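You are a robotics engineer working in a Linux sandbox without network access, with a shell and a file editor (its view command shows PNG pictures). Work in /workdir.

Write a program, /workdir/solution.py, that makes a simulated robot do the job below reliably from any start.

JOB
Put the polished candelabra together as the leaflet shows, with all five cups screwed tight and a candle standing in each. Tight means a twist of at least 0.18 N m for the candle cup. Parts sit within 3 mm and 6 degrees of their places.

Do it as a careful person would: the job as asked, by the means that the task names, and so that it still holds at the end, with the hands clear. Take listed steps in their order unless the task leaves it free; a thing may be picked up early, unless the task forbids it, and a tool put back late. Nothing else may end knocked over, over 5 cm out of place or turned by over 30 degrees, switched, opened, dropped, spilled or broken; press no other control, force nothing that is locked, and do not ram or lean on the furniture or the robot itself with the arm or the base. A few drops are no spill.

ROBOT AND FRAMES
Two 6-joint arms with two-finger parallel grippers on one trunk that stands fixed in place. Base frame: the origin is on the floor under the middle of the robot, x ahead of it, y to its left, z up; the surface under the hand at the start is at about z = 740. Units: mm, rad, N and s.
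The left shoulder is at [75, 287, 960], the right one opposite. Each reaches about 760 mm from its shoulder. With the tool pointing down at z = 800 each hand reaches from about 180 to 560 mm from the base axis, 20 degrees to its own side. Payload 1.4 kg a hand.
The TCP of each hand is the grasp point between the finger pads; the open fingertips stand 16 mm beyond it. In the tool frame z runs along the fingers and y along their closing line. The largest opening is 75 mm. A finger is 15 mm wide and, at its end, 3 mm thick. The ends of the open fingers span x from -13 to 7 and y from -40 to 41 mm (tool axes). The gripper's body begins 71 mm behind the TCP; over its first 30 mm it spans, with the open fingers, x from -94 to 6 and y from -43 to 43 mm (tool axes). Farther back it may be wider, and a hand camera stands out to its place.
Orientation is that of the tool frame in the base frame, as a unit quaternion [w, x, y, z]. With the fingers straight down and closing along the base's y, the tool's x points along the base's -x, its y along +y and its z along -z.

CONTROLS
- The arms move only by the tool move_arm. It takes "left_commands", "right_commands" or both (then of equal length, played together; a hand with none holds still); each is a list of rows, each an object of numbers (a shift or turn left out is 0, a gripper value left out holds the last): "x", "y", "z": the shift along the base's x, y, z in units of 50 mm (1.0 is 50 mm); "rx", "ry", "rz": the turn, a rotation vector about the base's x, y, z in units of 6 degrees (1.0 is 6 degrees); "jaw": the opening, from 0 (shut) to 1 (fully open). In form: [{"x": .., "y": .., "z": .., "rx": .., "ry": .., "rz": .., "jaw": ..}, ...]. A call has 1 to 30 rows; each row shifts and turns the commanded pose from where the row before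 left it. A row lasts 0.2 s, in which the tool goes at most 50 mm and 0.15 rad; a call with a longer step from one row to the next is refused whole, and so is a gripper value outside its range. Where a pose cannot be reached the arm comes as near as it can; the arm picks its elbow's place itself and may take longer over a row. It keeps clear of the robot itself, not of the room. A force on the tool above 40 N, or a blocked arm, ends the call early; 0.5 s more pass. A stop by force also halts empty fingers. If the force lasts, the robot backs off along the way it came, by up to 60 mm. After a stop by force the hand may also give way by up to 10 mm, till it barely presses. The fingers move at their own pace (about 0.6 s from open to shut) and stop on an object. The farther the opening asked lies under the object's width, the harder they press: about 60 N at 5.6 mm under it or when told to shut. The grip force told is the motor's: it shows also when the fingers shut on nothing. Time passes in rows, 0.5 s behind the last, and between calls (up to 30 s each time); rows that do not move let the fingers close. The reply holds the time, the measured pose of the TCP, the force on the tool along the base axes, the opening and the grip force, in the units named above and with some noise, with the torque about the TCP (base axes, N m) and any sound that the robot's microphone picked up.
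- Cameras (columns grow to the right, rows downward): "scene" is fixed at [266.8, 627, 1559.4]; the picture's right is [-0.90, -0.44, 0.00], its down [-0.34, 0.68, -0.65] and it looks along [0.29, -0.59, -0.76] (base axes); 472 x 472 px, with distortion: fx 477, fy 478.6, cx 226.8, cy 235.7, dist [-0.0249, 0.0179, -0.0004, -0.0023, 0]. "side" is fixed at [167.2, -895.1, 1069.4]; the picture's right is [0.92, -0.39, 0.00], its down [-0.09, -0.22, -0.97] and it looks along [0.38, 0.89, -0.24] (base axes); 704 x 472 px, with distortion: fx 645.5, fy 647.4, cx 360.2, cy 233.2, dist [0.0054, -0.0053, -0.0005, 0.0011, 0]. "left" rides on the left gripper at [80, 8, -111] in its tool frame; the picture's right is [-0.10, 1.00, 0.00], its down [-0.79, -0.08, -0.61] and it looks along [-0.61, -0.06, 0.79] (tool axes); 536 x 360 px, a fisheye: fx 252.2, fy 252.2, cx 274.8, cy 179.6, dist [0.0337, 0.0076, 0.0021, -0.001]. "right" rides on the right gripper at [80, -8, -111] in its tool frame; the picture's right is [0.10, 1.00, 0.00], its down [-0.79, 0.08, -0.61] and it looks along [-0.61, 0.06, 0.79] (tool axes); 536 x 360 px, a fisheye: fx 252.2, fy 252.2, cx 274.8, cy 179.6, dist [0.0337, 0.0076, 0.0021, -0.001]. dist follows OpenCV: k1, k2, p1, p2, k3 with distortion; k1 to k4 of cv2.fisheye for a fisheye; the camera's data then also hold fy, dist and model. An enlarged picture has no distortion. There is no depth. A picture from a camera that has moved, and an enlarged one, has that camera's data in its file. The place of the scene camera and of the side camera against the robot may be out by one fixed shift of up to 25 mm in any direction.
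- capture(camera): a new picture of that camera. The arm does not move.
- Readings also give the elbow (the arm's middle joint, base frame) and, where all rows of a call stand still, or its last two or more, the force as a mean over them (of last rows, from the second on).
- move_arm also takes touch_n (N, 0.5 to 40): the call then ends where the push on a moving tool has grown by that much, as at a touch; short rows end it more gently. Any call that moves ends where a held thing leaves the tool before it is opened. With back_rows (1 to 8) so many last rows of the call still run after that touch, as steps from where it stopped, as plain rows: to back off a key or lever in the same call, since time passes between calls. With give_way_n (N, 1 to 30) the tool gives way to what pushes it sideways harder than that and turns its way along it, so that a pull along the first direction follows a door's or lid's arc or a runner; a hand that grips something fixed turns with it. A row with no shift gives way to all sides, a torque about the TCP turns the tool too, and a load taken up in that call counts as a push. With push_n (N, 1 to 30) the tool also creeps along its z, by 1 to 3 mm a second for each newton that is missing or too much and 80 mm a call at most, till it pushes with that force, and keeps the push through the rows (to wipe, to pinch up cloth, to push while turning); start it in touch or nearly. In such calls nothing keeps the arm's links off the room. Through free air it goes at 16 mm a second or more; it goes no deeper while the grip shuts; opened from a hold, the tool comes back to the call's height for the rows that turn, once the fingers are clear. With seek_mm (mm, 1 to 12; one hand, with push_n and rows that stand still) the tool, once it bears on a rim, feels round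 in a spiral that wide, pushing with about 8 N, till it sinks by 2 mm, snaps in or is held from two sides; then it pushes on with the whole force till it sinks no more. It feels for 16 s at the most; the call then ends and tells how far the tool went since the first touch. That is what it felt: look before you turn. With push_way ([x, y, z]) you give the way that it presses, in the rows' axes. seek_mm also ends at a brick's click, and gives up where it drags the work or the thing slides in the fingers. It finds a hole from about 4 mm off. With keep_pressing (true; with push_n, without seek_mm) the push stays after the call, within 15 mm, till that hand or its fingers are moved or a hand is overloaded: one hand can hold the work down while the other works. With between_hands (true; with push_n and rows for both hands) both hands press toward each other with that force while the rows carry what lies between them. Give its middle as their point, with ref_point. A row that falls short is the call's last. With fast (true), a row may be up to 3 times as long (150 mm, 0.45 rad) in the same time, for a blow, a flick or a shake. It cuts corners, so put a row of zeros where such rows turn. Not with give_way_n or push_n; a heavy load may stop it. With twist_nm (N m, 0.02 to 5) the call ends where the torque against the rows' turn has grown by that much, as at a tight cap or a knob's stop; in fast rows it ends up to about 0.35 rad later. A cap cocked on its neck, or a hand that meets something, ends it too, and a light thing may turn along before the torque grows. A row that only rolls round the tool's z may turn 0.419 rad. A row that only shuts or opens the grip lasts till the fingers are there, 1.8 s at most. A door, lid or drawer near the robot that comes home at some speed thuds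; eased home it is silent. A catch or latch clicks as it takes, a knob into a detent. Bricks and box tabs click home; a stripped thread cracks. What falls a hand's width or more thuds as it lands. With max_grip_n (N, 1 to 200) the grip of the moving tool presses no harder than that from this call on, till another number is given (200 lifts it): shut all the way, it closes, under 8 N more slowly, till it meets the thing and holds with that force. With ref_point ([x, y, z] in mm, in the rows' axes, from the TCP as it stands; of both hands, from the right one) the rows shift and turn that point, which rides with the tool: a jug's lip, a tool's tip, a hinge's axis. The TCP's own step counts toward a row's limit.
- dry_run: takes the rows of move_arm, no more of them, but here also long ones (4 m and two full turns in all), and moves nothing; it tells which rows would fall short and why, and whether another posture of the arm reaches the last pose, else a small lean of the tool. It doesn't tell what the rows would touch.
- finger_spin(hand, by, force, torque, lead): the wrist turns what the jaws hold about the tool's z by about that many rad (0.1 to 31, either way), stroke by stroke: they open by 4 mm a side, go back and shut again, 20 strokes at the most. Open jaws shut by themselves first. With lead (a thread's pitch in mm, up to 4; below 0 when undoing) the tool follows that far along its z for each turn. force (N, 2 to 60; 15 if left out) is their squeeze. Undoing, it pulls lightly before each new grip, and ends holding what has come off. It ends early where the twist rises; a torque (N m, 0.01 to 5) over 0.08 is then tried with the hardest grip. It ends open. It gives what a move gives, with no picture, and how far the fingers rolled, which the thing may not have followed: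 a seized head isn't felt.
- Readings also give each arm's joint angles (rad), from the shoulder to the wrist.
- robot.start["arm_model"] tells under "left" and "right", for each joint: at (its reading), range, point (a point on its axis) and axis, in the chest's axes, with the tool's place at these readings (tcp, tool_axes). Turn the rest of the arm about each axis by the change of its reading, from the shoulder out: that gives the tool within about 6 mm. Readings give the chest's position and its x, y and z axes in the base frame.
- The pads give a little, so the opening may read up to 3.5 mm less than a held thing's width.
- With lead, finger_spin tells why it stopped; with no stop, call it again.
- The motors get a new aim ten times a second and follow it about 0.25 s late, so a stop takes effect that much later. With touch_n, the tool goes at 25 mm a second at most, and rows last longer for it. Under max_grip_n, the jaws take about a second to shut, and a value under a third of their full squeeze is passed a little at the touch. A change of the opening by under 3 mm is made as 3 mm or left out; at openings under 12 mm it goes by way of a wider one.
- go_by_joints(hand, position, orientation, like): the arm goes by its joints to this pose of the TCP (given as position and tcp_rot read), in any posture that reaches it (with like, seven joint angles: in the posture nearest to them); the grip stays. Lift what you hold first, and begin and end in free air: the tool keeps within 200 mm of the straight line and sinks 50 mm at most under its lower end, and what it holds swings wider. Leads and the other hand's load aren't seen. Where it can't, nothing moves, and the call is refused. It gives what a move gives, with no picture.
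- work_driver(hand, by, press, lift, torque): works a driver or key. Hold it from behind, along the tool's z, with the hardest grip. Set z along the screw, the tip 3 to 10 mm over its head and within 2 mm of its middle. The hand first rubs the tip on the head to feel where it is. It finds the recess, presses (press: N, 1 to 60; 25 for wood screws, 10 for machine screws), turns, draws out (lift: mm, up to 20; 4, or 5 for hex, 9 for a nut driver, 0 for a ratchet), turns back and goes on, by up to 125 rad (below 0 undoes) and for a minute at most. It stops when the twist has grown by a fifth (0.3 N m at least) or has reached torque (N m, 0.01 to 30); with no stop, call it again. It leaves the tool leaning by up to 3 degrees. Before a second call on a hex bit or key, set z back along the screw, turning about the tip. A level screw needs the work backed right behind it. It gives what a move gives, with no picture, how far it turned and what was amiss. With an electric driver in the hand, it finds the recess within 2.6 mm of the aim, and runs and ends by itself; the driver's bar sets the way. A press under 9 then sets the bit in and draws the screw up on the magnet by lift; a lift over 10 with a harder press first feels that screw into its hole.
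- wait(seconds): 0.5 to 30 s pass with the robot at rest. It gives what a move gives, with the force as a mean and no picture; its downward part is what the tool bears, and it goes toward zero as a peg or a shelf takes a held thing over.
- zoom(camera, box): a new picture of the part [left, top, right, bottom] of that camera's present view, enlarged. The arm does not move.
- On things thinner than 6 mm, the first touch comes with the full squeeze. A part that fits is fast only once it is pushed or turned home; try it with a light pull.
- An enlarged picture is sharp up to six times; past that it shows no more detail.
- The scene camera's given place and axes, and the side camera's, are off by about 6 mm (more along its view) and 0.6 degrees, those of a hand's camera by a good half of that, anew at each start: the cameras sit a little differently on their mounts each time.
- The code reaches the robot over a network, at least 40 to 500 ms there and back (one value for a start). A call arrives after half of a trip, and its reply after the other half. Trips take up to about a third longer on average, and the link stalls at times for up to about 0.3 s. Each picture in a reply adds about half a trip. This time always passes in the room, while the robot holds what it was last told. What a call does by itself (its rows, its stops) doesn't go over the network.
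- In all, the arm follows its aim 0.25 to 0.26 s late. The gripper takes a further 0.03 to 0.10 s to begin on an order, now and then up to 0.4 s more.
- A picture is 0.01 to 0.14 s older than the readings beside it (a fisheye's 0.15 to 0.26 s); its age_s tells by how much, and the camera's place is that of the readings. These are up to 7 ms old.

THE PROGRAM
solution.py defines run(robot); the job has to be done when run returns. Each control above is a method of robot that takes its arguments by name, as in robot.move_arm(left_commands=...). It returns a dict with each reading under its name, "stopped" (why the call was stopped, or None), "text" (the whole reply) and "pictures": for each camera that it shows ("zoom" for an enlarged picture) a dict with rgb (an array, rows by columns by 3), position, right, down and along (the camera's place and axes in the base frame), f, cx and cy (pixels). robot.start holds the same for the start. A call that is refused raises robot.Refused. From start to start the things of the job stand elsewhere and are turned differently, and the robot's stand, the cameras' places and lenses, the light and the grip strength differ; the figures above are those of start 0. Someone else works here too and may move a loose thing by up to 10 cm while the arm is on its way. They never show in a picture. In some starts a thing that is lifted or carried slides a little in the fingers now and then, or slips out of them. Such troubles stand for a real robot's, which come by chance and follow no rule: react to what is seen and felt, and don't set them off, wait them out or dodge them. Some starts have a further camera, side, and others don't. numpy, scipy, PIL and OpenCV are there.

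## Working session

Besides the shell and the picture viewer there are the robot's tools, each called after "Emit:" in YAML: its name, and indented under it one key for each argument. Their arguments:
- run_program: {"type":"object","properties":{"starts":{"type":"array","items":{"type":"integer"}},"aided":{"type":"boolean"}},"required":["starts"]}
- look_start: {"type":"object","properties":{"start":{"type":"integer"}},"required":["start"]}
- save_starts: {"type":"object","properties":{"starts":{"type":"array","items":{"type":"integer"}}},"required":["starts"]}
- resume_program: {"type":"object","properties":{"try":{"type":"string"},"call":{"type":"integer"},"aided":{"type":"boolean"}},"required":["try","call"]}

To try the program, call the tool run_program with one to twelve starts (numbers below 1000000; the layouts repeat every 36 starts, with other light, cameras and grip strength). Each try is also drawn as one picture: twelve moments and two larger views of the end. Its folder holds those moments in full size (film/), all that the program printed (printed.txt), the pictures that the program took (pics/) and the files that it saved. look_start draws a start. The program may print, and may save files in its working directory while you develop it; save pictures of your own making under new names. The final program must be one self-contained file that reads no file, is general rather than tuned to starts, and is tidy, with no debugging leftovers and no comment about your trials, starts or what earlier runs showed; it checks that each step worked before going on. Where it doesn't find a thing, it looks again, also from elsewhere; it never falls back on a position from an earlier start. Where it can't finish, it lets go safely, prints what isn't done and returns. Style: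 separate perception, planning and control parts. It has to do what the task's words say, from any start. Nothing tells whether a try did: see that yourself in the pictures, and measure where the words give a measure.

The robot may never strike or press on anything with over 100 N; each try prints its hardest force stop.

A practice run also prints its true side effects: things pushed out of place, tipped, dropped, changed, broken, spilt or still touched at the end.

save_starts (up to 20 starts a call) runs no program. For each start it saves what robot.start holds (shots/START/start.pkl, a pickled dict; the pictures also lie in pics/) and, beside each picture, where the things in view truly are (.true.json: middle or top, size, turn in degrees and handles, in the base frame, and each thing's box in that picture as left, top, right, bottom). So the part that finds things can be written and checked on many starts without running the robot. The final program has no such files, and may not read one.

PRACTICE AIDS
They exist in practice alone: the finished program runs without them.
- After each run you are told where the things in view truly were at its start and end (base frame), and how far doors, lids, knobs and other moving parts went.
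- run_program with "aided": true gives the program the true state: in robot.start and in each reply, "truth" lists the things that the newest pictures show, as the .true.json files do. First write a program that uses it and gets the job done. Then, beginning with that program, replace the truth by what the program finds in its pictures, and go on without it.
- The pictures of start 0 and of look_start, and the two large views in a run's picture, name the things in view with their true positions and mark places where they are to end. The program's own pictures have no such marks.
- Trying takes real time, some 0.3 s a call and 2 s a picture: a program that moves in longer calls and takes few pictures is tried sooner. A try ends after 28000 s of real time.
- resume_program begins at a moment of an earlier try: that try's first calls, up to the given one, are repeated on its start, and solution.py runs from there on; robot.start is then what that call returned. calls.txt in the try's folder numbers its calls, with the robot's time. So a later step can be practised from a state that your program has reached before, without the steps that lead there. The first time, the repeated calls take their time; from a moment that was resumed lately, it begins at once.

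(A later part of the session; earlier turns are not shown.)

View /workdir/runs/002_start0/film.png

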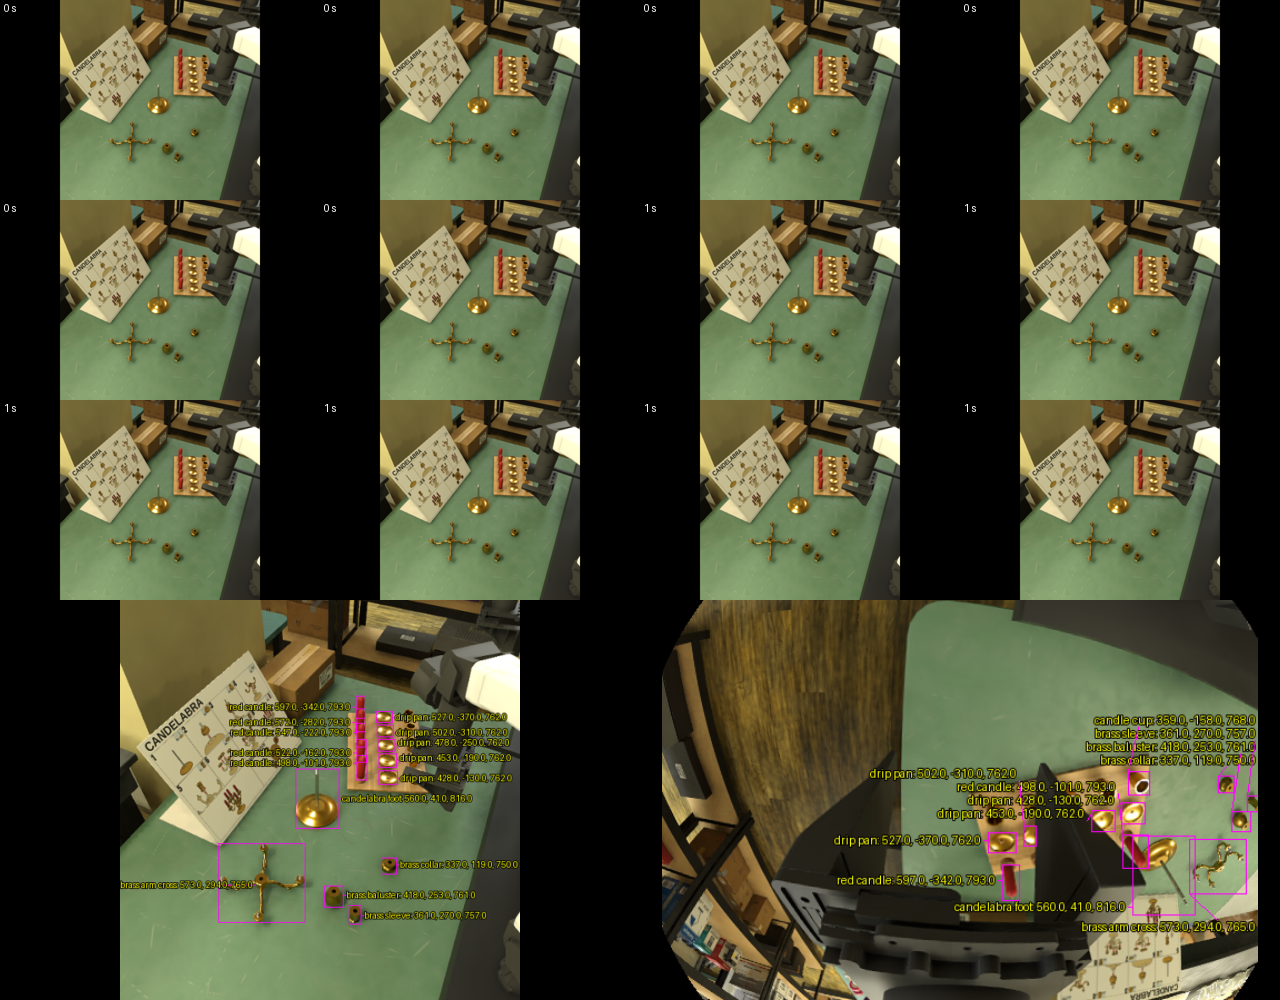

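View /workdir/runs/002_start0/pics/002_zoom.png

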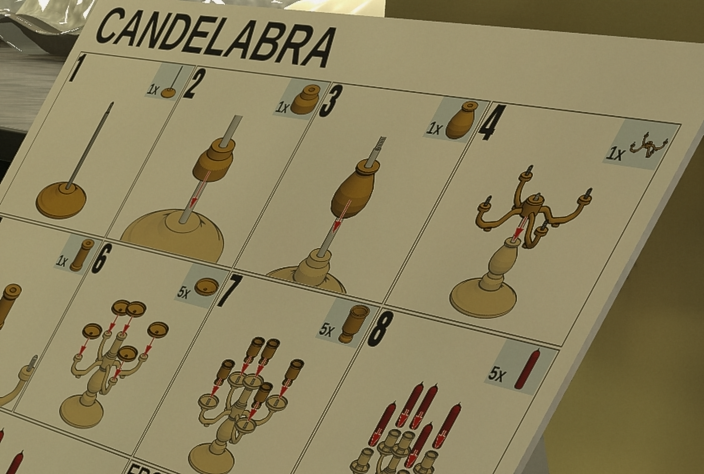

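View /workdir/runs/002_start0/pics/003_zoom.png

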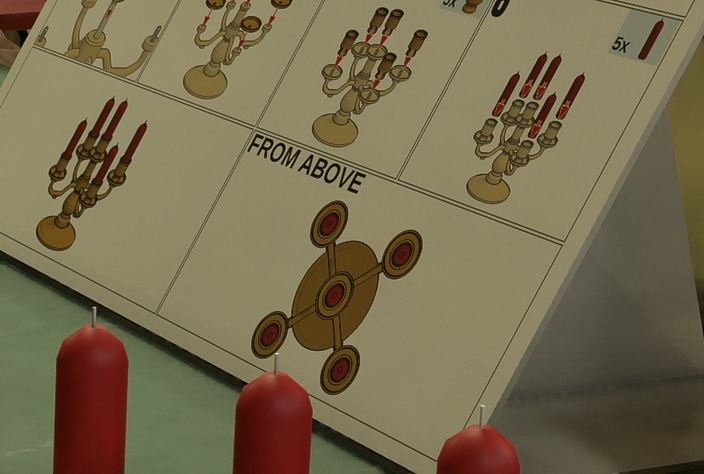

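View /workdir/runs/002_start0/pics/005_zoom.png

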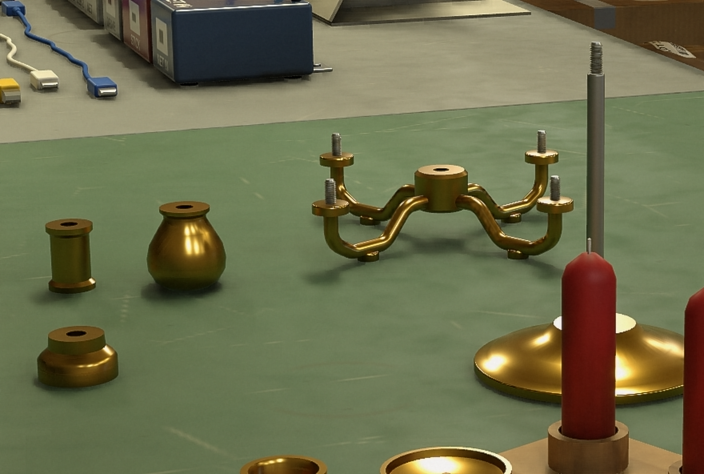

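View /workdir/runs/002_start0/pics/006_zoom.png

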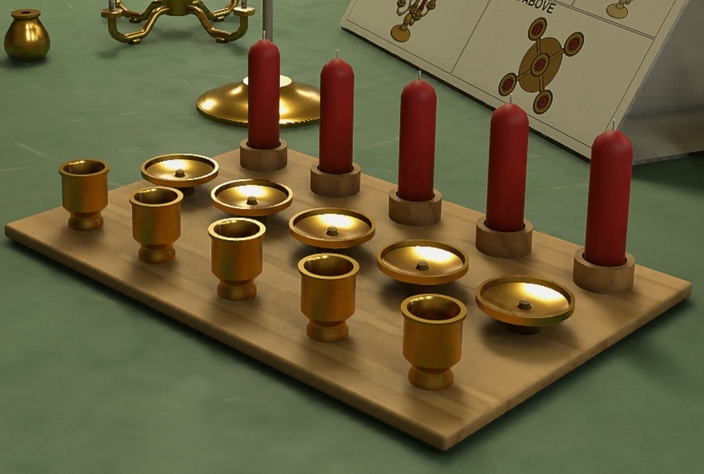

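View /workdir/runs/002_start0/pics/007_zoom.png

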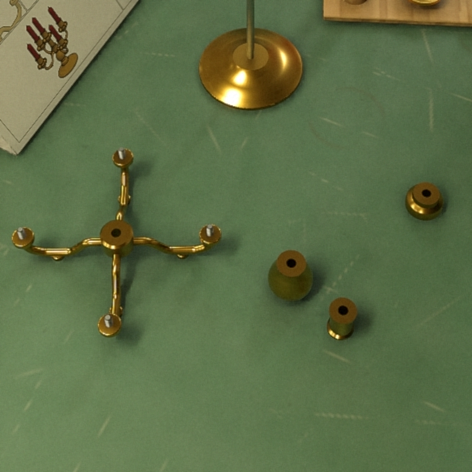

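```bash
cd /workdir && cat > /tmp/sheet.py <<'EOF'
import pickle, numpy as np, json, glob, os
from PIL import Image, ImageDraw
ims=[]
for s in range(18):
    d=pickle.load(open(f'shots/{s}/start.pkl','rb'))
    print(s, d['left_position'], d['right_position'], d['chest position'], {k:(v['rgb'].shape, v['position'].tolist(), v['f']) for k,v in d['pictures'].items() if k in('scene','side')}, d['pictures']['left']['f'], d['pictures']['left']['rgb'].shape)
    im=Image.fromarray(d['pictures']['scene']['rgb']); ImageDraw.Draw(im).text((5,5),str(s),fill=(255,255,0)); ims.append(im)
for k in range(2):
    W=Image.new('RGB',(472*3,472*3))
    for i,im in enumerate(ims[k*9:k*9+9]): W.paste(im,((i%3)*472,(i//3)*472))
    W.save(f'/tmp/sheet{k}.png')
for s in range(18):
    th={}
    for f in glob.glob(f'shots/{s}/pics/*.true.json'):
        for t in json.load(open(f))['things']:
            th[(t['name'],tuple(t['centre']))]=t
    seen=set()
    out=[]
    for (n,c),t in sorted(th.items()):
        if n in seen: continue
        seen.add(n)
        out.append(f"{n.split()[-1]}:{[int(x) for x in c]}{[int(x) for x in t['size']]}{int(t['yaw'])}")
    print(s,' '.join(out))
EOF
python3 /tmp/sheet.py
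```

```text
0 [260.1, 86.8, 1009.5] [246.7, -481.1, 1025.9] [0.0, 0.2, 959.8] {'scene': ((472, 472, 3), [266.8, 627.0, 1559.4], 477.0), 'side': ((472, 704, 3), [167.2, -895.1, 1069.4], 645.5)} 252.2 (360, 536, 3)
1 [323.4, 82.3, 961.3] [244.3, -482.1, 1024.0] [0.0, 0.1, 959.9] {'scene': ((472, 472, 3), [798.1, 457.1, 1672.4], 515.1), 'side': ((472, 704, 3), [-141.9, 1074.0, 1235.3], 645.5)} 252.2 (360, 536, 3)
2 [313.9, 114.8, 993.9] [254.2, -471.0, 959.3] [0.0, -0.0, 960.1] {'scene': ((472, 472, 3), [506.7, -763.5, 1509.2], 564.3), 'side': ((472, 704, 3), [133.6, 812.9, 1087.3], 645.5)} 252.2 (360, 536, 3)
3 [324.5, 85.1, 961.0] [247.8, -479.0, 960.9] [0.1, -0.1, 960.0] {'scene': ((472, 472, 3), [1047.2, 390.2, 1529.0], 489.3), 'side': ((472, 704, 3), [-54.4, 712.1, 1063.4], 645.5)} 252.2 (360, 536, 3)
4 [321.6, 88.6, 961.2] [249.4, -477.8, 960.5] [0.0, -0.0, 960.1] {'scene': ((472, 472, 3), [797.4, -531.3, 1643.9], 529.1), 'side': ((472, 704, 3), [54.0, 780.8, 1168.6], 645.5)} 252.2 (360, 536, 3)
5 [324.5, 85.6, 960.8] [298.1, -552.6, 960.9] [0.1, -0.3, 960.0] {'scene': ((472, 472, 3), [1066.2, -1056.4, 1561.4], 632.0), 'side': ((472, 704, 3), [90.5, 1107.6, 1259.6], 645.5)} 252.2 (360, 536, 3)
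6 [320.2, 94.4, 961.3] [248.4, -476.1, 959.9] [0.1, -0.2, 960.1] {'scene': ((472, 472, 3), [1106.2, 324.2, 1521.0], 504.1), 'side': ((472, 704, 3), [241.0, 837.3, 1165.7], 625.3)} 252.2 (360, 536, 3)
7 [310.0, 124.0, 961.2] [254.4, -471.2, 997.1] [-0.0, 0.0, 960.2] {'scene': ((472, 472, 3), [594.5, -630.2, 1638.0], 545.7), 'side': ((472, 704, 3), [83.1, 792.0, 1162.4], 645.5)} 252.2 (360, 536, 3)
8 [265.8, 57.0, 961.7] [272.2, -577.8, 961.2] [0.1, -0.1, 959.9] {'scene': ((472, 472, 3), [317.5, 564.0, 1537.7], 454.5), 'side': ((472, 704, 3), [37.4, 1054.2, 1183.4], 645.5)} 252.2 (360, 536, 3)
9 [315.4, 105.0, 961.5] [348.6, -185.6, 961.1] [-0.1, -0.1, 960.0] {'scene': ((472, 472, 3), [762.5, -672.8, 1850.1], 632.0), 'side': ((472, 704, 3), [212.9, 816.0, 1060.4], 645.5)} 252.2 (360, 536, 3)
10 [320.1, 95.7, 961.4] [248.2, -479.1, 1025.0] [0.2, 0.1, 959.9] {'scene': ((472, 472, 3), [631.4, -756.6, 1504.7], 452.0), 'side': ((472, 704, 3), [72.1, -856.7, 1092.8], 645.5)} 252.2 (360, 536, 3)
11 [318.1, 102.1, 961.2] [239.7, -484.9, 1021.9] [0.1, -0.1, 960.0] {'scene': ((472, 472, 3), [1071.7, 509.5, 1408.6], 463.3), 'side': ((472, 704, 3), [-91.1, -1180.6, 1128.8], 645.5)} 252.2 (360, 536, 3)
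12 [324.5, 84.5, 960.8] [229.5, -499.5, 961.1] [-0.0, -0.1, 959.9] {'scene': ((472, 472, 3), [271.2, -668.6, 1580.1], 501.1), 'side': ((472, 704, 3), [891.6, -819.9, 1242.4], 599.2)} 252.2 (360, 536, 3)
13 [318.4, 96.7, 961.5] [347.7, -187.7, 961.3] [0.0, -0.1, 960.1] {'scene': ((472, 472, 3), [677.8, -762.8, 1857.8], 632.0), 'side': ((472, 704, 3), [149.7, 813.8, 1080.7], 636.5)} 252.2 (360, 536, 3)
14 [257.3, 95.2, 1023.5] [337.5, -205.1, 961.2] [0.0, 0.0, 959.9] {'scene': ((472, 472, 3), [880.1, 436.1, 1529.0], 500.5), 'side': ((472, 704, 3), [40.8, -711.7, 1095.7], 593.5)} 252.2 (360, 536, 3)
15 [310.0, 123.3, 961.2] [245.0, -480.1, 990.5] [0.1, 0.1, 959.8] {'scene': ((472, 472, 3), [319.5, 714.2, 1472.4], 463.3), 'side': ((472, 704, 3), [833.8, -811.9, 1284.0], 595.2)} 252.2 (360, 536, 3)
16 [260.3, 81.9, 1010.5] [371.6, -257.3, 961.3] [0.2, 0.0, 959.9] {'scene': ((472, 472, 3), [1006.6, 271.7, 1518.6], 487.9), 'side': ((472, 704, 3), [64.8, 709.2, 1096.4], 618.5)} 252.2 (360, 536, 3)
17 [311.7, 115.9, 999.2] [242.6, -482.9, 1005.0] [0.1, 0.1, 960.1] {'scene': ((472, 472, 3), [994.1, 395.0, 1583.7], 514.3), 'side': ((472, 704, 3), [39.7, 774.3, 1132.4], 645.5)} 252.2 (360, 536, 3)
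0 cross:[573, 294, 765][190, 190, 50]-63 baluster:[418, 253, 761][41, 39, 42]-80 collar:[337, 119, 750][36, 34, 20]-128 sleeve:[361, 270, 757][23, 22, 34]-60 foot:[560, 41, 816][112, 112, 153]-106 cup:[359, -158, 768][28, 28, 36]-68 pan:[428, -130, 762][49, 49, 9]-68 candle:[498, -101, 793][21, 21, 86]-68
1 cross:[574, 307, 765][190, 190, 50]-44 baluster:[331, 147, 761][41, 39, 42]-112 collar:[395, 192, 750][36, 34, 20]-98 sleeve:[352, 277, 757][23, 22, 34]-57 foot:[468, 48, 816][112, 112, 153]-75 cup:[469, -147, 768][28, 28, 36]-83 pan:[544, -138, 762][49, 49, 9]-83 candle:[618, -129, 793][21, 21, 86]-83
2 cross:[616, 283, 765][190, 190, 50]-45 baluster:[366, 210, 761][41, 39, 42]-66 collar:[441, 182, 750][36, 34, 20]-75 sleeve:[419, 326, 757][23, 22, 34]-61 foot:[572, 58, 816][112, 112, 153]-91 cup:[425, -66, 768][28, 28, 36]-94 pan:[484, -330, 762][49, 49, 9]-94 candle:[559, -335, 793][21, 21, 86]-94
3 cross:[585, 298, 765][190, 190, 50]-71 baluster:[312, 179, 761][41, 39, 42]-58 collar:[384, 51, 750][36, 34, 20]-106 sleeve:[405, 195, 757][23, 22, 34]-83 foot:[511, 49, 816][112, 112, 153]-84 cup:[502, -80, 768][28, 28, 36]-110 pan:[484, -350, 762][49, 49, 9]-110 candle:[554, -376, 793][21, 21, 86]-110
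4 cross:[573, 310, 765][190, 190, 50]-44 baluster:[371, 272, 761][41, 39, 42]-121 collar:[384, 208, 750][36, 34, 20]-87 sleeve:[404, 352, 757][23, 22, 34]-94 foot:[488, 48, 816][112, 112, 153]-76 cup:[499, -82, 768][28, 28, 36]-105 pan:[504, -353, 762][49, 49, 9]-105 candle:[577, -372, 793][21, 21, 86]-105
5 cross:[566, 276, 765][190, 190, 50]-35 baluster:[420, 245, 761][41, 39, 42]-95 collar:[338, 72, 750][36, 34, 20]-61 sleeve:[389, 301, 757][23, 22, 34]-64 foot:[533, 28, 816][112, 112, 153]-92 cup:[462, -128, 768][28, 28, 36]-93 pan:[521, -392, 762][49, 49, 9]-93 candle:[596, -396, 793][21, 21, 86]-93
6 cross:[583, 292, 765][190, 190, 50]-57 baluster:[412, 261, 761][41, 39, 42]-106 collar:[358, 172, 750][36, 34, 20]-84 sleeve:[315, 248, 757][23, 22, 34]-91 foot:[510, 46, 816][112, 112, 153]-72 cup:[330, -107, 768][28, 28, 36]-82 pan:[404, -97, 762][49, 49, 9]-82 candle:[478, -86, 793][21, 21, 86]-82
7 cross:[569, 305, 765][190, 190, 50]-59 baluster:[313, 127, 761][41, 39, 42]-86 collar:[434, 141, 750][36, 34, 20]-76 sleeve:[337, 187, 757][23, 22, 34]-78 foot:[553, 51, 816][112, 112, 153]-96 cup:[364, -79, 768][28, 28, 36]-86 pan:[439, -74, 762][49, 49, 9]-86 candle:[514, -68, 793][21, 21, 86]-86
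8 cross:[582, 212, 765][190, 190, 50]-49 baluster:[335, 199, 761][41, 39, 42]-110 collar:[354, 109, 750][36, 34, 20]-126 sleeve:[399, 162, 757][23, 22, 34]-95 foot:[515, -21, 816][112, 112, 153]-102 cup:[411, -218, 768][28, 28, 36]-75 pan:[484, -198, 762][49, 49, 9]-75 candle:[556, -179, 793][21, 21, 86]-75
9 cross:[577, 282, 765][190, 190, 50]-44 baluster:[348, 162, 761][41, 39, 42]-63 collar:[417, 199, 750][36, 34, 20]-110 sleeve:[381, 328, 757][23, 22, 34]-75 foot:[482, 57, 816][112, 112, 153]-92 cup:[457, -73, 768][28, 28, 36]-91 pan:[526, -335, 762][49, 49, 9]-91 candle:[601, -336, 793][21, 21, 86]-91
10 cross:[573, 289, 765][190, 190, 50]-54 baluster:[375, 245, 761][41, 39, 42]-61 collar:[341, 114, 750][36, 34, 20]-64 sleeve:[398, 345, 757][23, 22, 34]-118 foot:[512, 38, 816][112, 112, 153]-106 cup:[367, -120, 768][28, 28, 36]-78 pan:[441, -104, 762][49, 49, 9]-78 candle:[514, -88, 793][21, 21, 86]-78
11 cross:[561, 286, 765][190, 190, 50]-60 baluster:[309, 152, 761][41, 39, 42]-97 collar:[495, 135, 750][36, 34, 20]-78 sleeve:[412, 294, 757][23, 22, 34]-66 foot:[470, 23, 816][112, 112, 153]-92 cup:[498, -133, 768][28, 28, 36]-91 pan:[566, -394, 762][49, 49, 9]-91 candle:[641, -396, 793][21, 21, 86]-91
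12 cross:[579, 232, 765][190, 190, 50]-48 baluster:[347, 165, 761][41, 39, 42]-92 collar:[439, 67, 750][36, 34, 20]-106 sleeve:[420, 228, 757][23, 22, 34]-93 foot:[554, -2, 816][112, 112, 153]-76 cup:[412, -181, 768][28, 28, 36]-84 pan:[486, -174, 762][49, 49, 9]-84 candle:[561, -166, 793][21, 21, 86]-84
13 cross:[563, 318, 765][190, 190, 50]-56 baluster:[507, 153, 761][41, 39, 42]-91 collar:[387, 58, 750][36, 34, 20]-64 sleeve:[328, 230, 757][23, 22, 34]-96 foot:[541, 12, 816][112, 112, 153]-92 cup:[408, -112, 768][28, 28, 36]-105 pan:[413, -383, 762][49, 49, 9]-105 candle:[486, -402, 793][21, 21, 86]-105
14 cross:[565, 269, 765][190, 190, 50]-45 baluster:[365, 216, 761][41, 39, 42]-110 collar:[368, 61, 750][36, 34, 20]-58 sleeve:[335, 285, 757][23, 22, 34]-93 foot:[484, 41, 816][112, 112, 153]-98 cup:[396, -92, 768][28, 28, 36]-111 pan:[370, -362, 762][49, 49, 9]-111 candle:[440, -389, 793][21, 21, 86]-111
15 cross:[568, 294, 765][190, 190, 50]-42 baluster:[335, 163, 761][41, 39, 42]-64 collar:[357, 83, 750][36, 34, 20]-66 sleeve:[377, 233, 757][23, 22, 34]-84 foot:[493, 39, 816][112, 112, 153]-112 cup:[445, -138, 768][28, 28, 36]-79 pan:[519, -124, 762][49, 49, 9]-79 candle:[593, -110, 793][21, 21, 86]-79
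16 cross:[583, 254, 765][190, 190, 50]-44 baluster:[327, 192, 761][41, 39, 42]-84 collar:[358, 130, 750][36, 34, 20]-73 sleeve:[343, 299, 757][23, 22, 34]-66 foot:[480, 29, 816][112, 112, 153]-88 cup:[367, -95, 768][28, 28, 36]-94 pan:[424, -359, 762][49, 49, 9]-94 candle:[499, -364, 793][21, 21, 86]-94
17 cross:[583, 294, 765][190, 190, 50]-48 baluster:[364, 192, 761][41, 39, 42]-79 collar:[374, 114, 750][36, 34, 20]-102 sleeve:[339, 331, 757][23, 22, 34]-78 foot:[477, 15, 816][112, 112, 153]-82 cup:[404, -102, 768][28, 28, 36]-93 pan:[464, -366, 762][49, 49, 9]-93 candle:[538, -371, 793][21, 21, 86]-93
```

View /tmp/sheet0.png

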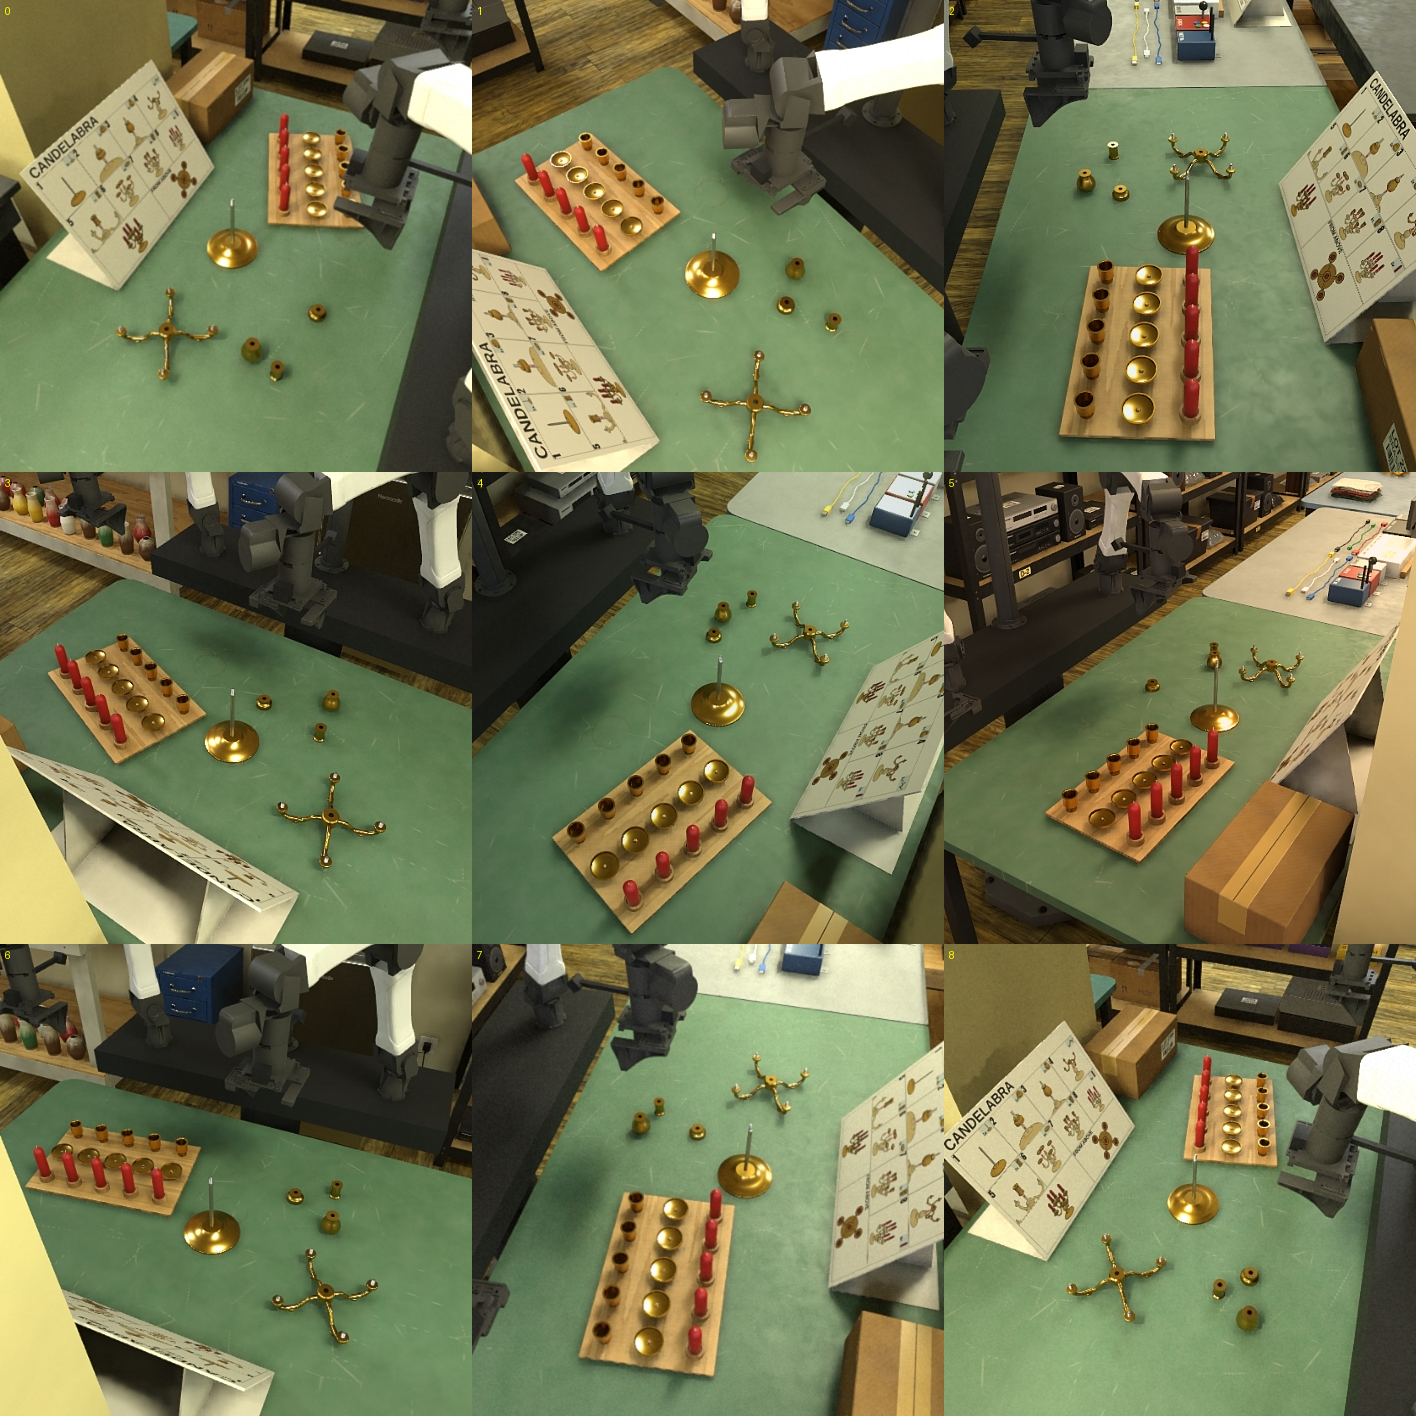

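View /tmp/sheet1.png

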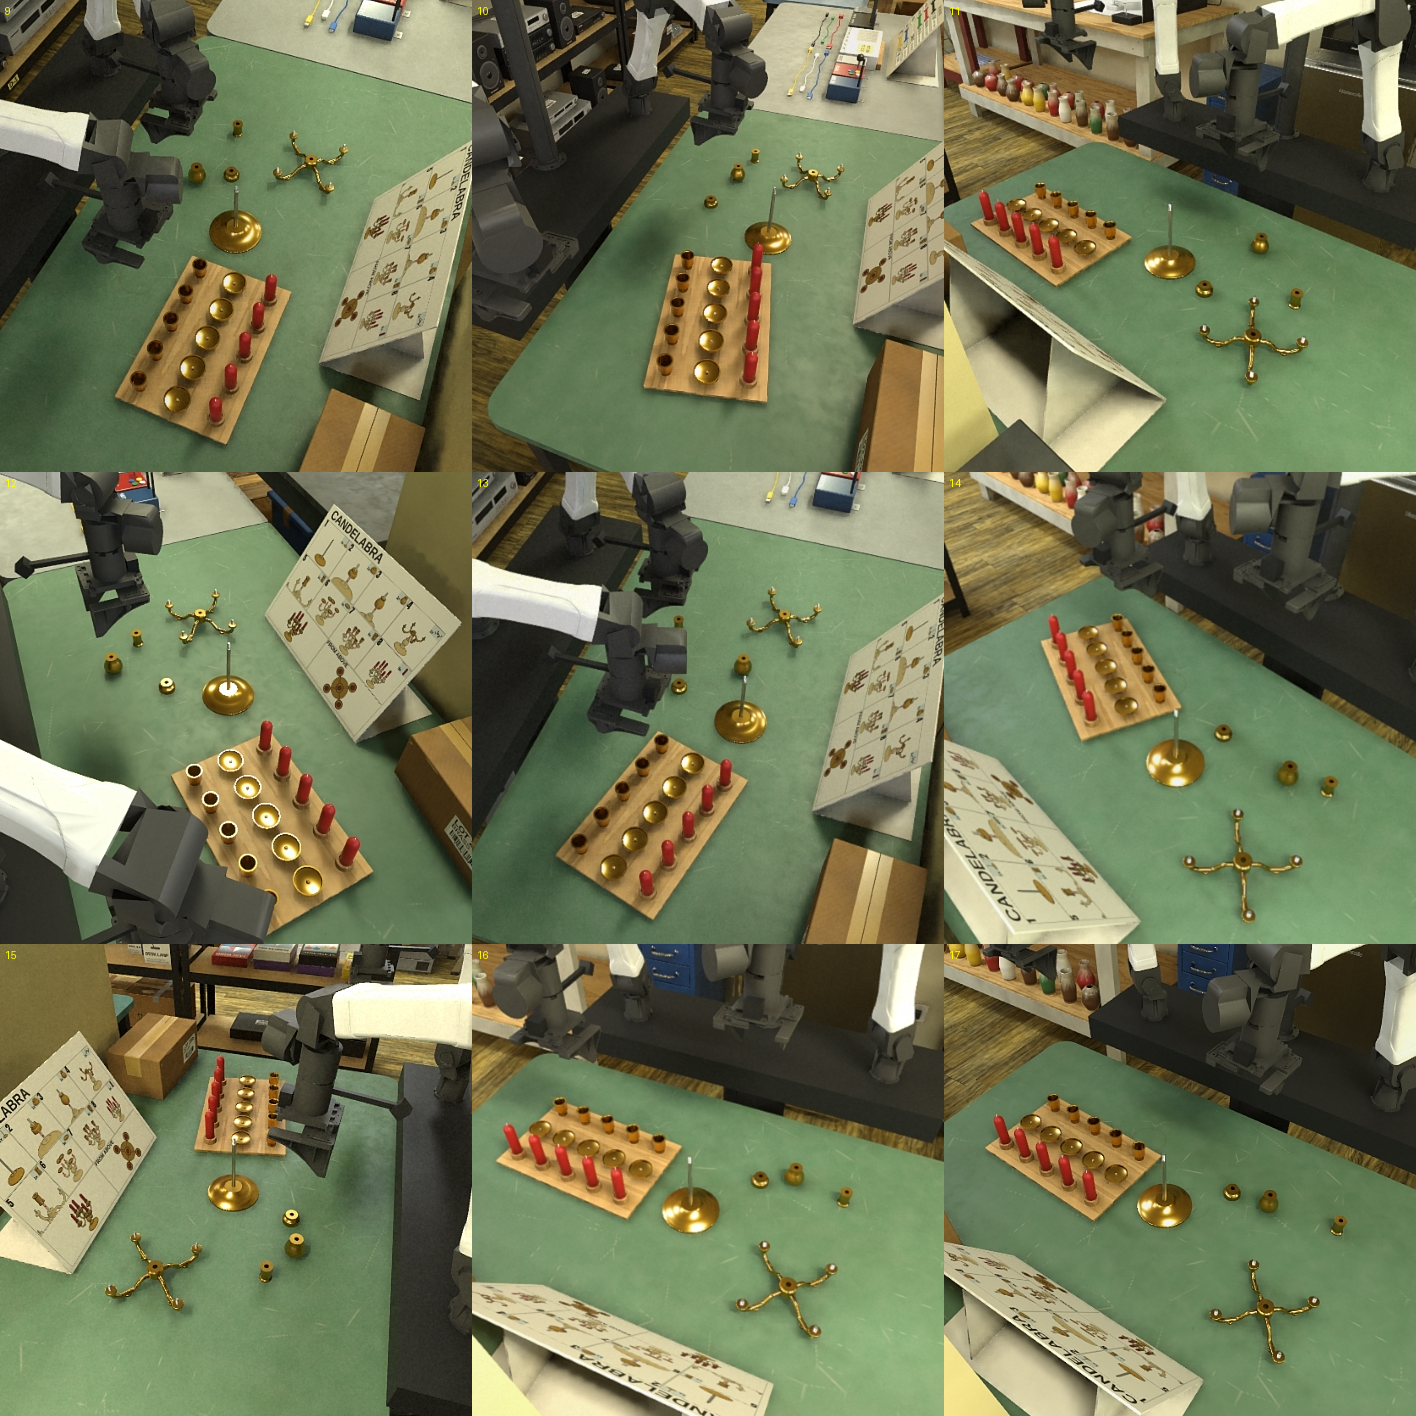

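```bash
mkdir -p /workdir/dev && cd /workdir
cat > solution.py <<'EOF'
import numpy as np, pickle, os, time, sys
def show(tag, r, side='left'):
    print(tag, r['clock'], r[side+'_position'], r[side+'_tcp_rot'], r[side+'_wrist_force'], r['stopped'], list(r['pictures']))
def run(robot):
    print(os.getcwd(), os.listdir('.'), sys.path, os.path.exists('/workdir/dev'))
    t=time.time()
    for box in ([190,255,250,285],[195,215,265,260],[270,195,365,250],[315,170,395,290],[415,360,465,412],[450,345,520,385],[490,265,560,365],[335,172,385,204]):
        r = robot.zoom(camera='side', box=box); print(r['text'], r['pictures']['zoom']['rgb'].shape, r['pictures']['zoom']['f'], time.time()-t)
    r = robot.move_arm(left_commands=[{'x':0}]); print(r['text']); show('still', r); print(time.time()-t)
    for i in range(3):
        r = robot.move_arm(left_commands=[{'x':0}]); show('still', r)
    r = robot.move_arm(left_commands=[{'x':0.5,'z':-0.5}]*3); show('fwd', r)
    r = robot.wait(seconds=1); show('wait', r); print(r['text'])
    for ax in 'xyz':
        for i in range(6):
            r = robot.move_arm(left_commands=[{ax:0.02}]); show(ax+'+1', r)
        for i in range(8):
            r = robot.move_arm(left_commands=[{ax:-0.02}]); show(ax+'-1', r)
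    print(time.time()-t)
    r = robot.dry_run(left_commands=[{'x':4}]); print(r)
    r = robot.capture(camera='left'); print(r['text'], r.keys())
    r = robot.zoom(camera='left', box=[200,60,400,200]); print(r['text'], {a:b for a,b in r['pictures']['zoom'].items() if a!='rgb'})
    print(time.time()-t)
EOF
```

```text
(no output)
```

Emit:
run_program:
  starts: [0]

```text
start 0: the program ran to its end; ended at 40 s after 59 calls; force stops 0; side effects: none; picture: runs/003_start0/film.png
truly, at the start (base frame, mm): candelabra foot middle [560.0, 41.0, 816.0], turned -106.0 degrees; brass collar middle [337.0, 119.0, 750.0], turned -128.0 degrees; brass baluster middle [418.0, 253.0, 761.0], turned -80.0 degrees; brass sleeve middle [361.0, 270.0, 757.0], turned -60.0 degrees; brass arm cross middle [573.0, 294.0, 765.0], turned -63.0 degrees; drip pan middle [428.0, -130.0, 762.0], turned -68.0 degrees; red candle middle [498.0, -101.0, 793.0], turned -68.0 degrees; drip pan middle [453.0, -190.0, 762.0], turned -68.0 degrees; red candle middle [522.0, -162.0, 793.0], turned -68.0 degrees; drip pan middle [478.0, -250.0, 762.0], turned -68.0 degrees; red candle middle [547.0, -222.0, 793.0], turned -68.0 degrees; drip pan middle [502.0, -310.0, 762.0], turned -68.0 degrees; red candle middle [572.0, -282.0, 793.0], turned -68.0 degrees; drip pan middle [527.0, -370.0, 762.0], turned -68.0 degrees; red candle middle [597.0, -342.0, 793.0], turned -68.0 degrees; candle cup middle [359.0, -158.0, 768.0], turned -68.0 degrees
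truly, at the end (base frame, mm): candelabra foot middle [560.0, 41.0, 816.0], turned -106.0 degrees; brass collar middle [337.0, 119.0, 750.0], turned -128.0 degrees; brass baluster middle [418.0, 253.0, 761.0], turned -80.0 degrees; brass sleeve middle [361.0, 270.0, 757.0], turned -60.0 degrees; brass arm cross middle [573.0, 294.0, 765.0], turned -63.0 degrees; drip pan middle [428.0, -130.0, 762.0], turned -68.0 degrees; red candle middle [498.0, -101.0, 793.0], turned -68.0 degrees; drip pan middle [453.0, -190.0, 762.0], turned -68.0 degrees; red candle middle [522.0, -162.0, 793.0], turned -68.0 degrees; drip pan middle [478.0, -250.0, 762.0], turned -68.0 degrees; red candle middle [547.0, -222.0, 793.0], turned -68.0 degrees; drip pan middle [502.0, -310.0, 762.0], turned -68.0 degrees; red candle middle [572.0, -282.0, 793.0], turned -68.0 degrees; drip pan middle [527.0, -370.0, 762.0], turned -68.0 degrees; red candle middle [597.0, -342.0, 793.0], turned -68.0 degrees; candle cup middle [359.0, -158.0, 768.0], turned -68.0 degrees
0.002] [-3.6, 2.8, -1.2] None []
y-1 25.5 [332.9, 88.8, 935.0] [0.004, 0.003, 1.0, 0.002] [-3.2, 3.0, -0.6] None []
y-1 26.3 [332.9, 88.7, 935.0] [0.004, 0.003, 1.0, 0.002] [-2.2, 1.9, -0.6] None []
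y-1 27.0 [333.9, 86.9, 935.1] [0.004, 0.004, 1.0, 0.001] [-4.3, 3.5, -1.9] None []
y-1 27.8 [334.3, 85.6, 935.5] [0.005, 0.004, 1.0, 0.001] [0.7, 0.4, 0.0] None []
y-1 28.6 [333.9, 85.2, 935.4] [0.004, 0.004, 1.0, 0.001] [0.3, 1.0, 1.3] None []
z+1 29.4 [333.4, 85.0, 935.3] [0.004, 0.004, 1.0, 0.001] [-0.5, 1.2, -0.1] None []
z+1 30.1 [333.3, 84.7, 936.5] [0.004, 0.004, 1.0, 0.001] [0.6, 0.5, -0.6] None []
z+1 30.9 [333.5, 84.8, 937.3] [0.003, 0.003, 1.0, 0.001] [-3.4, 2.4, -2.1] None []
z+1 31.7 [333.0, 85.0, 937.6] [0.003, 0.003, 1.0, 0.002] [1.7, -1.5, 0.3] None []
z+1 32.5 [333.0, 84.5, 938.9] [0.003, 0.004, 1.0, 0.002] [-0.5, 0.6, -0.1] None []
z+1 33.2 [333.5, 84.5, 940.3] [0.003, 0.003, 1.0, 0.001] [-1.4, 1.3, -1.9] None []
z-1 34.1 [333.2, 85.1, 939.6] [0.003, 0.004, 1.0, 0.002] [-1.6, 1.5, -1.9] None []
z-1 34.9 [332.2, 85.1, 938.5] [0.002, 0.004, 1.0, 0.003] [1.6, -0.9, 0.3] None []
z-1 35.7 [332.5, 84.8, 938.1] [0.003, 0.004, 1.0, 0.002] [1.2, -0.4, 0.7] None []
z-1 36.5 [332.1, 85.7, 937.2] [0.002, 0.004, 1.0, 0.003] [0.3, -1.1, 1.5] None []
z-1 37.2 [331.8, 85.9, 935.8] [0.001, 0.004, 1.0, 0.003] [1.3, -0.4, 0.7] None []
z-1 38.0 [331.7, 85.8, 934.6] [0.001, 0.003, 1.0, 0.003] [1.9, -1.5, 1.2] None []
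z-1 38.8 [332.3, 85.9, 933.9] [0.002, 0.002, 1.0, 0.003] [1.6, -0.7, 1.7] None []
z-1 39.6 [332.2, 85.6, 933.6] [0.002, 0.004, 1.0, 0.003] [0.8, -0.6, 0.5] None []
24.972368955612183
{'stopped': None, 'text': 'left hand would fall short: row 1 (row 1: joint 4 at its end (1 is at the shoulder); short by 89.0 mm and 0.0 rad; no clear posture reaches the last pose from here; it does with the tool turned by [0.0, -0.524, 0.0] rad about the base axes)', 'left hand would fall short': 'row 1 (row 1: joint 4 at its end (1 is at the shoulder); short by 89.0 mm and 0.0 rad; no clear posture reaches the last pose from here; it does with the tool turned by [0.0, -0.524, 0.0] rad about the base axes)', 'pictures': {}}
taken dict_keys(['stopped', 'text', 'taken', 'pictures'])
2.34 times; it has an f, cx and cy of its own {'position': array([ 251.5,   93.1, 1044.3]), 'right': array([0.1047, 0.9945, 0.0061]), 'down': array([ 0.7837, -0.0863,  0.6151]), 'along': array([ 0.6121, -0.0597, -0.7884]), 'f': 591.3, 'cx': 193.5, 'cy': 405.4, 'age_s': 0.206}
26.1802921295166
```

```bash
cd /workdir && head -75 runs/003_start0/printed.txt | cut -c1-330; python3 - <<'EOF'
from PIL import Image
ims=[Image.open(f'/workdir/runs/003_start0/pics/00{i}_zoom.png') for i in range(1,9)]
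print([i.size for i in ims])
W=Image.new('RGB',(1408,1422))
for k,i in enumerate([0,1,2,4,5,7]): W.paste(ims[i],((k%2)*704,(k//2)*474))
W.save('/tmp/a.png')
EOF
```

```text
11.73 times; it has an f, cx and cy of its own (474, 704, 3) 7572.3 0.6616706848144531
10.06 times; it has an f, cx and cy of its own (474, 704, 3) 6491.8 1.1350347995758057
7.41 times; it has an f, cx and cy of its own (474, 704, 3) 4782.9 1.6370844841003418
3.96 times; it has an f, cx and cy of its own (474, 704, 3) 2555.8 2.184813976287842
9.14 times; it has an f, cx and cy of its own (474, 704, 3) 5897.2 2.633403778076172
10.07 times; it has an f, cx and cy of its own (474, 704, 3) 6499.5 3.105516195297241
4.75 times; it has an f, cx and cy of its own (474, 704, 3) 3068.3 3.5584335327148438
14.10 times; it has an f, cx and cy of its own (474, 704, 3) 9099.4 4.0040998458862305
clock: 1.6
left_position: [260.0, 86.8, 1009.5]
left_tcp_rot: [0.003, 0.003, 1.0, 0.002]
left_wrist_force: [0.4, -0.4, 0.3]
left_mean force: [0.22, -0.07, 0.19]
left_torque: [0.0, 0.02, 0.0]
left_width: 75.0
left_grip_force: 0.0
left_joint angles: [0.723, 0.204, 0.0, 1.482, 1.454, 1.576, 0.717]
left_elbow: [115.1, 252.0, 1219.1]
right_position: [246.7, -481.2, 1025.9]
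right_tcp_rot: [-0.001, 0.002, 1.0, -0.005]
right_wrist_force: [0.1, -0.3, 0.2]
right_mean force: [0.18, -0.36, 0.06]
right_torque: [-0.01, 0.03, 0.01]
right_width: 75.0
right_grip_force: 0.0
right_joint angles: [-0.661, 0.089, 0.0, 1.55, 1.497, 1.58, -0.656]
right_elbow: [94.0, -327.0, 1222.9]
left joints allow a turn about the tool's z of: [2.967, -1.222]
chest position: [0.0, 0.2, 959.8]
chest axes: [[1.0, 0.0, 0.0], [0.0, 1.0, 0.0], [0.0, 0.0, 1.0]]
still 1.6 [260.0, 86.8, 1009.5] [0.003, 0.003, 1.0, 0.002] [0.4, -0.4, 0.3] None []
4.432614088058472
still 2.4 [260.0, 86.8, 1009.5] [0.003, 0.003, 1.0, 0.002] [1.0, -0.6, 0.0] None []
still 3.2 [260.0, 86.8, 1009.5] [0.003, 0.003, 1.0, 0.002] [0.4, 0.1, -0.1] None []
still 4.0 [260.0, 86.8, 1009.5] [0.003, 0.003, 1.0, 0.002] [-0.1, -1.0, -0.5] None []
fwd 5.1 [334.3, 88.6, 937.3] [0.002, -0.001, 1.0, 0.003] [-3.7, 3.2, -2.4] None []
wait 6.7 [334.4, 88.6, 937.1] [0.002, -0.001, 1.0, 0.003] [-3.1, 2.7, -0.2] None []
clock: 6.7
left_position: [334.4, 88.6, 937.1]
left_tcp_rot: [0.002, -0.001, 1.0, 0.003]
left_wrist_force: [-3.1, 2.7, -0.2]
left_mean force: [-2.83, 2.26, -0.73]
left_torque: [0.0, 0.02, 0.07]
left_width: 75.0
left_grip_force: 0.0
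left_joint angles: [0.588, 0.433, 0.0, 1.466, 1.243, 1.578, 0.59]
left_elbow: [169.2, 227.1, 1199.9]
right_position: [246.7, -481.2, 1025.9]
right_tcp_rot: [-0.001, 0.002, 1.0, -0.005]
right_wrist_force: [0.0, -0.2, 0.7]
right_mean force: [0.13, -0.36, 0.03]
right_torque: [-0.01, 0.01, -0.04]
right_width: 75.0
right_grip_force: 0.1
right_joint angles: [-0.661, 0.089, 0.0, 1.55, 1.497, 1.58, -0.656]
right_elbow: [94.0, -327.0, 1222.9]
chest position: [0.0, 0.2, 959.8]
chest axes: [[1.0, 0.0, 0.0], [0.0, 1.0, 0.0], [0.0, 0.0, 1.0]]
x+1 7.5 [335.0, 88.0, 936.7] [0.002, -0.001, 1.0, 0.003] [-3.1, 2.0, -1.5] None []
x+1 8.2 [335.0, 88.0, 936.7] [0.002, -0.001, 1.0, 0.003] [-3.1, 1.9, -1.3] None []
x+1 9.0 [335.7, 88.5, 936.2] [0.002, -0.001, 1.0, 0.003] [-3.0, 2.3, -0.2] None []
x+1 9.8 [336.8, 88.1, 935.5] [0.002, 0.0, 1.0, 0.003] [-4.2, 1.5, -0.2] None []
x+1 10.6 [338.1, 87.6, 935.1] [0.002, 0.0, 1.0, 0.003] [-4.0, 2.0, -0.7] None []
x+1 11.3 [340.3, 87.9, 935.5] [0.003, 0.0, 1.0, 0.002] [-3.1, 1.7, -0.9] None []
x-1 12.1 [340.0, 87.7, 935.1] [0.003, 0.0, 1.0, 0.003] [0.8, -0.6, 0.5] None []
x-1 12.9 [338.7, 87.6, 934.8] [0.002, 0.001, 1.0, 0.003] [2.0, -2.1, 0.3] None []
x-1 13.7 [337.5, 87.7, 934.2] [0.001, 0.002, 1.0, 0.003] [1.0, -1.1, -0.8] None []
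x-1 14.4 [336.5, 87.7, 934.6] [0.001, 0.003, 1.0, 0.003] [3.7, -1.5, 0.1] None []
x-1 15.3 [335.8, 87.5, 933.9] [0.001, 0.003, 1.0, 0.004] [3.4, -2.0, 0.8] None []
x-1 16.1 [334.5, 88.0, 934.6] [0.001, 0.003, 1.0, 0.004] [3.6, -0.8, 0.2] None []
x-1 17.0 [333.5, 87.8, 934.0] [0.0, 0.004, 1.0, 0.004] [3.2, -1.6, 0.0] None []
x-1 17.7 [333.5, 87.8, 934.0] [0.0, 0.004, 1.0, 0.004] [3.4, -1.4, 0.7] None []
y+1 18.5 [332.5, 88.5, 934.0] [0.001, 0.004, 1.0, 0.004] [3.8, -1.5, 0.3] None []
y+1 19.3 [332.9, 89.0, 934.0] [0.0, 0.003, 1.0, 0.004] [0.2, -0.1, -1.8] None []
[(704, 474), (704, 474), (704, 474), (704, 474), (704, 474), (704, 474), (704, 474), (704, 474)]
```

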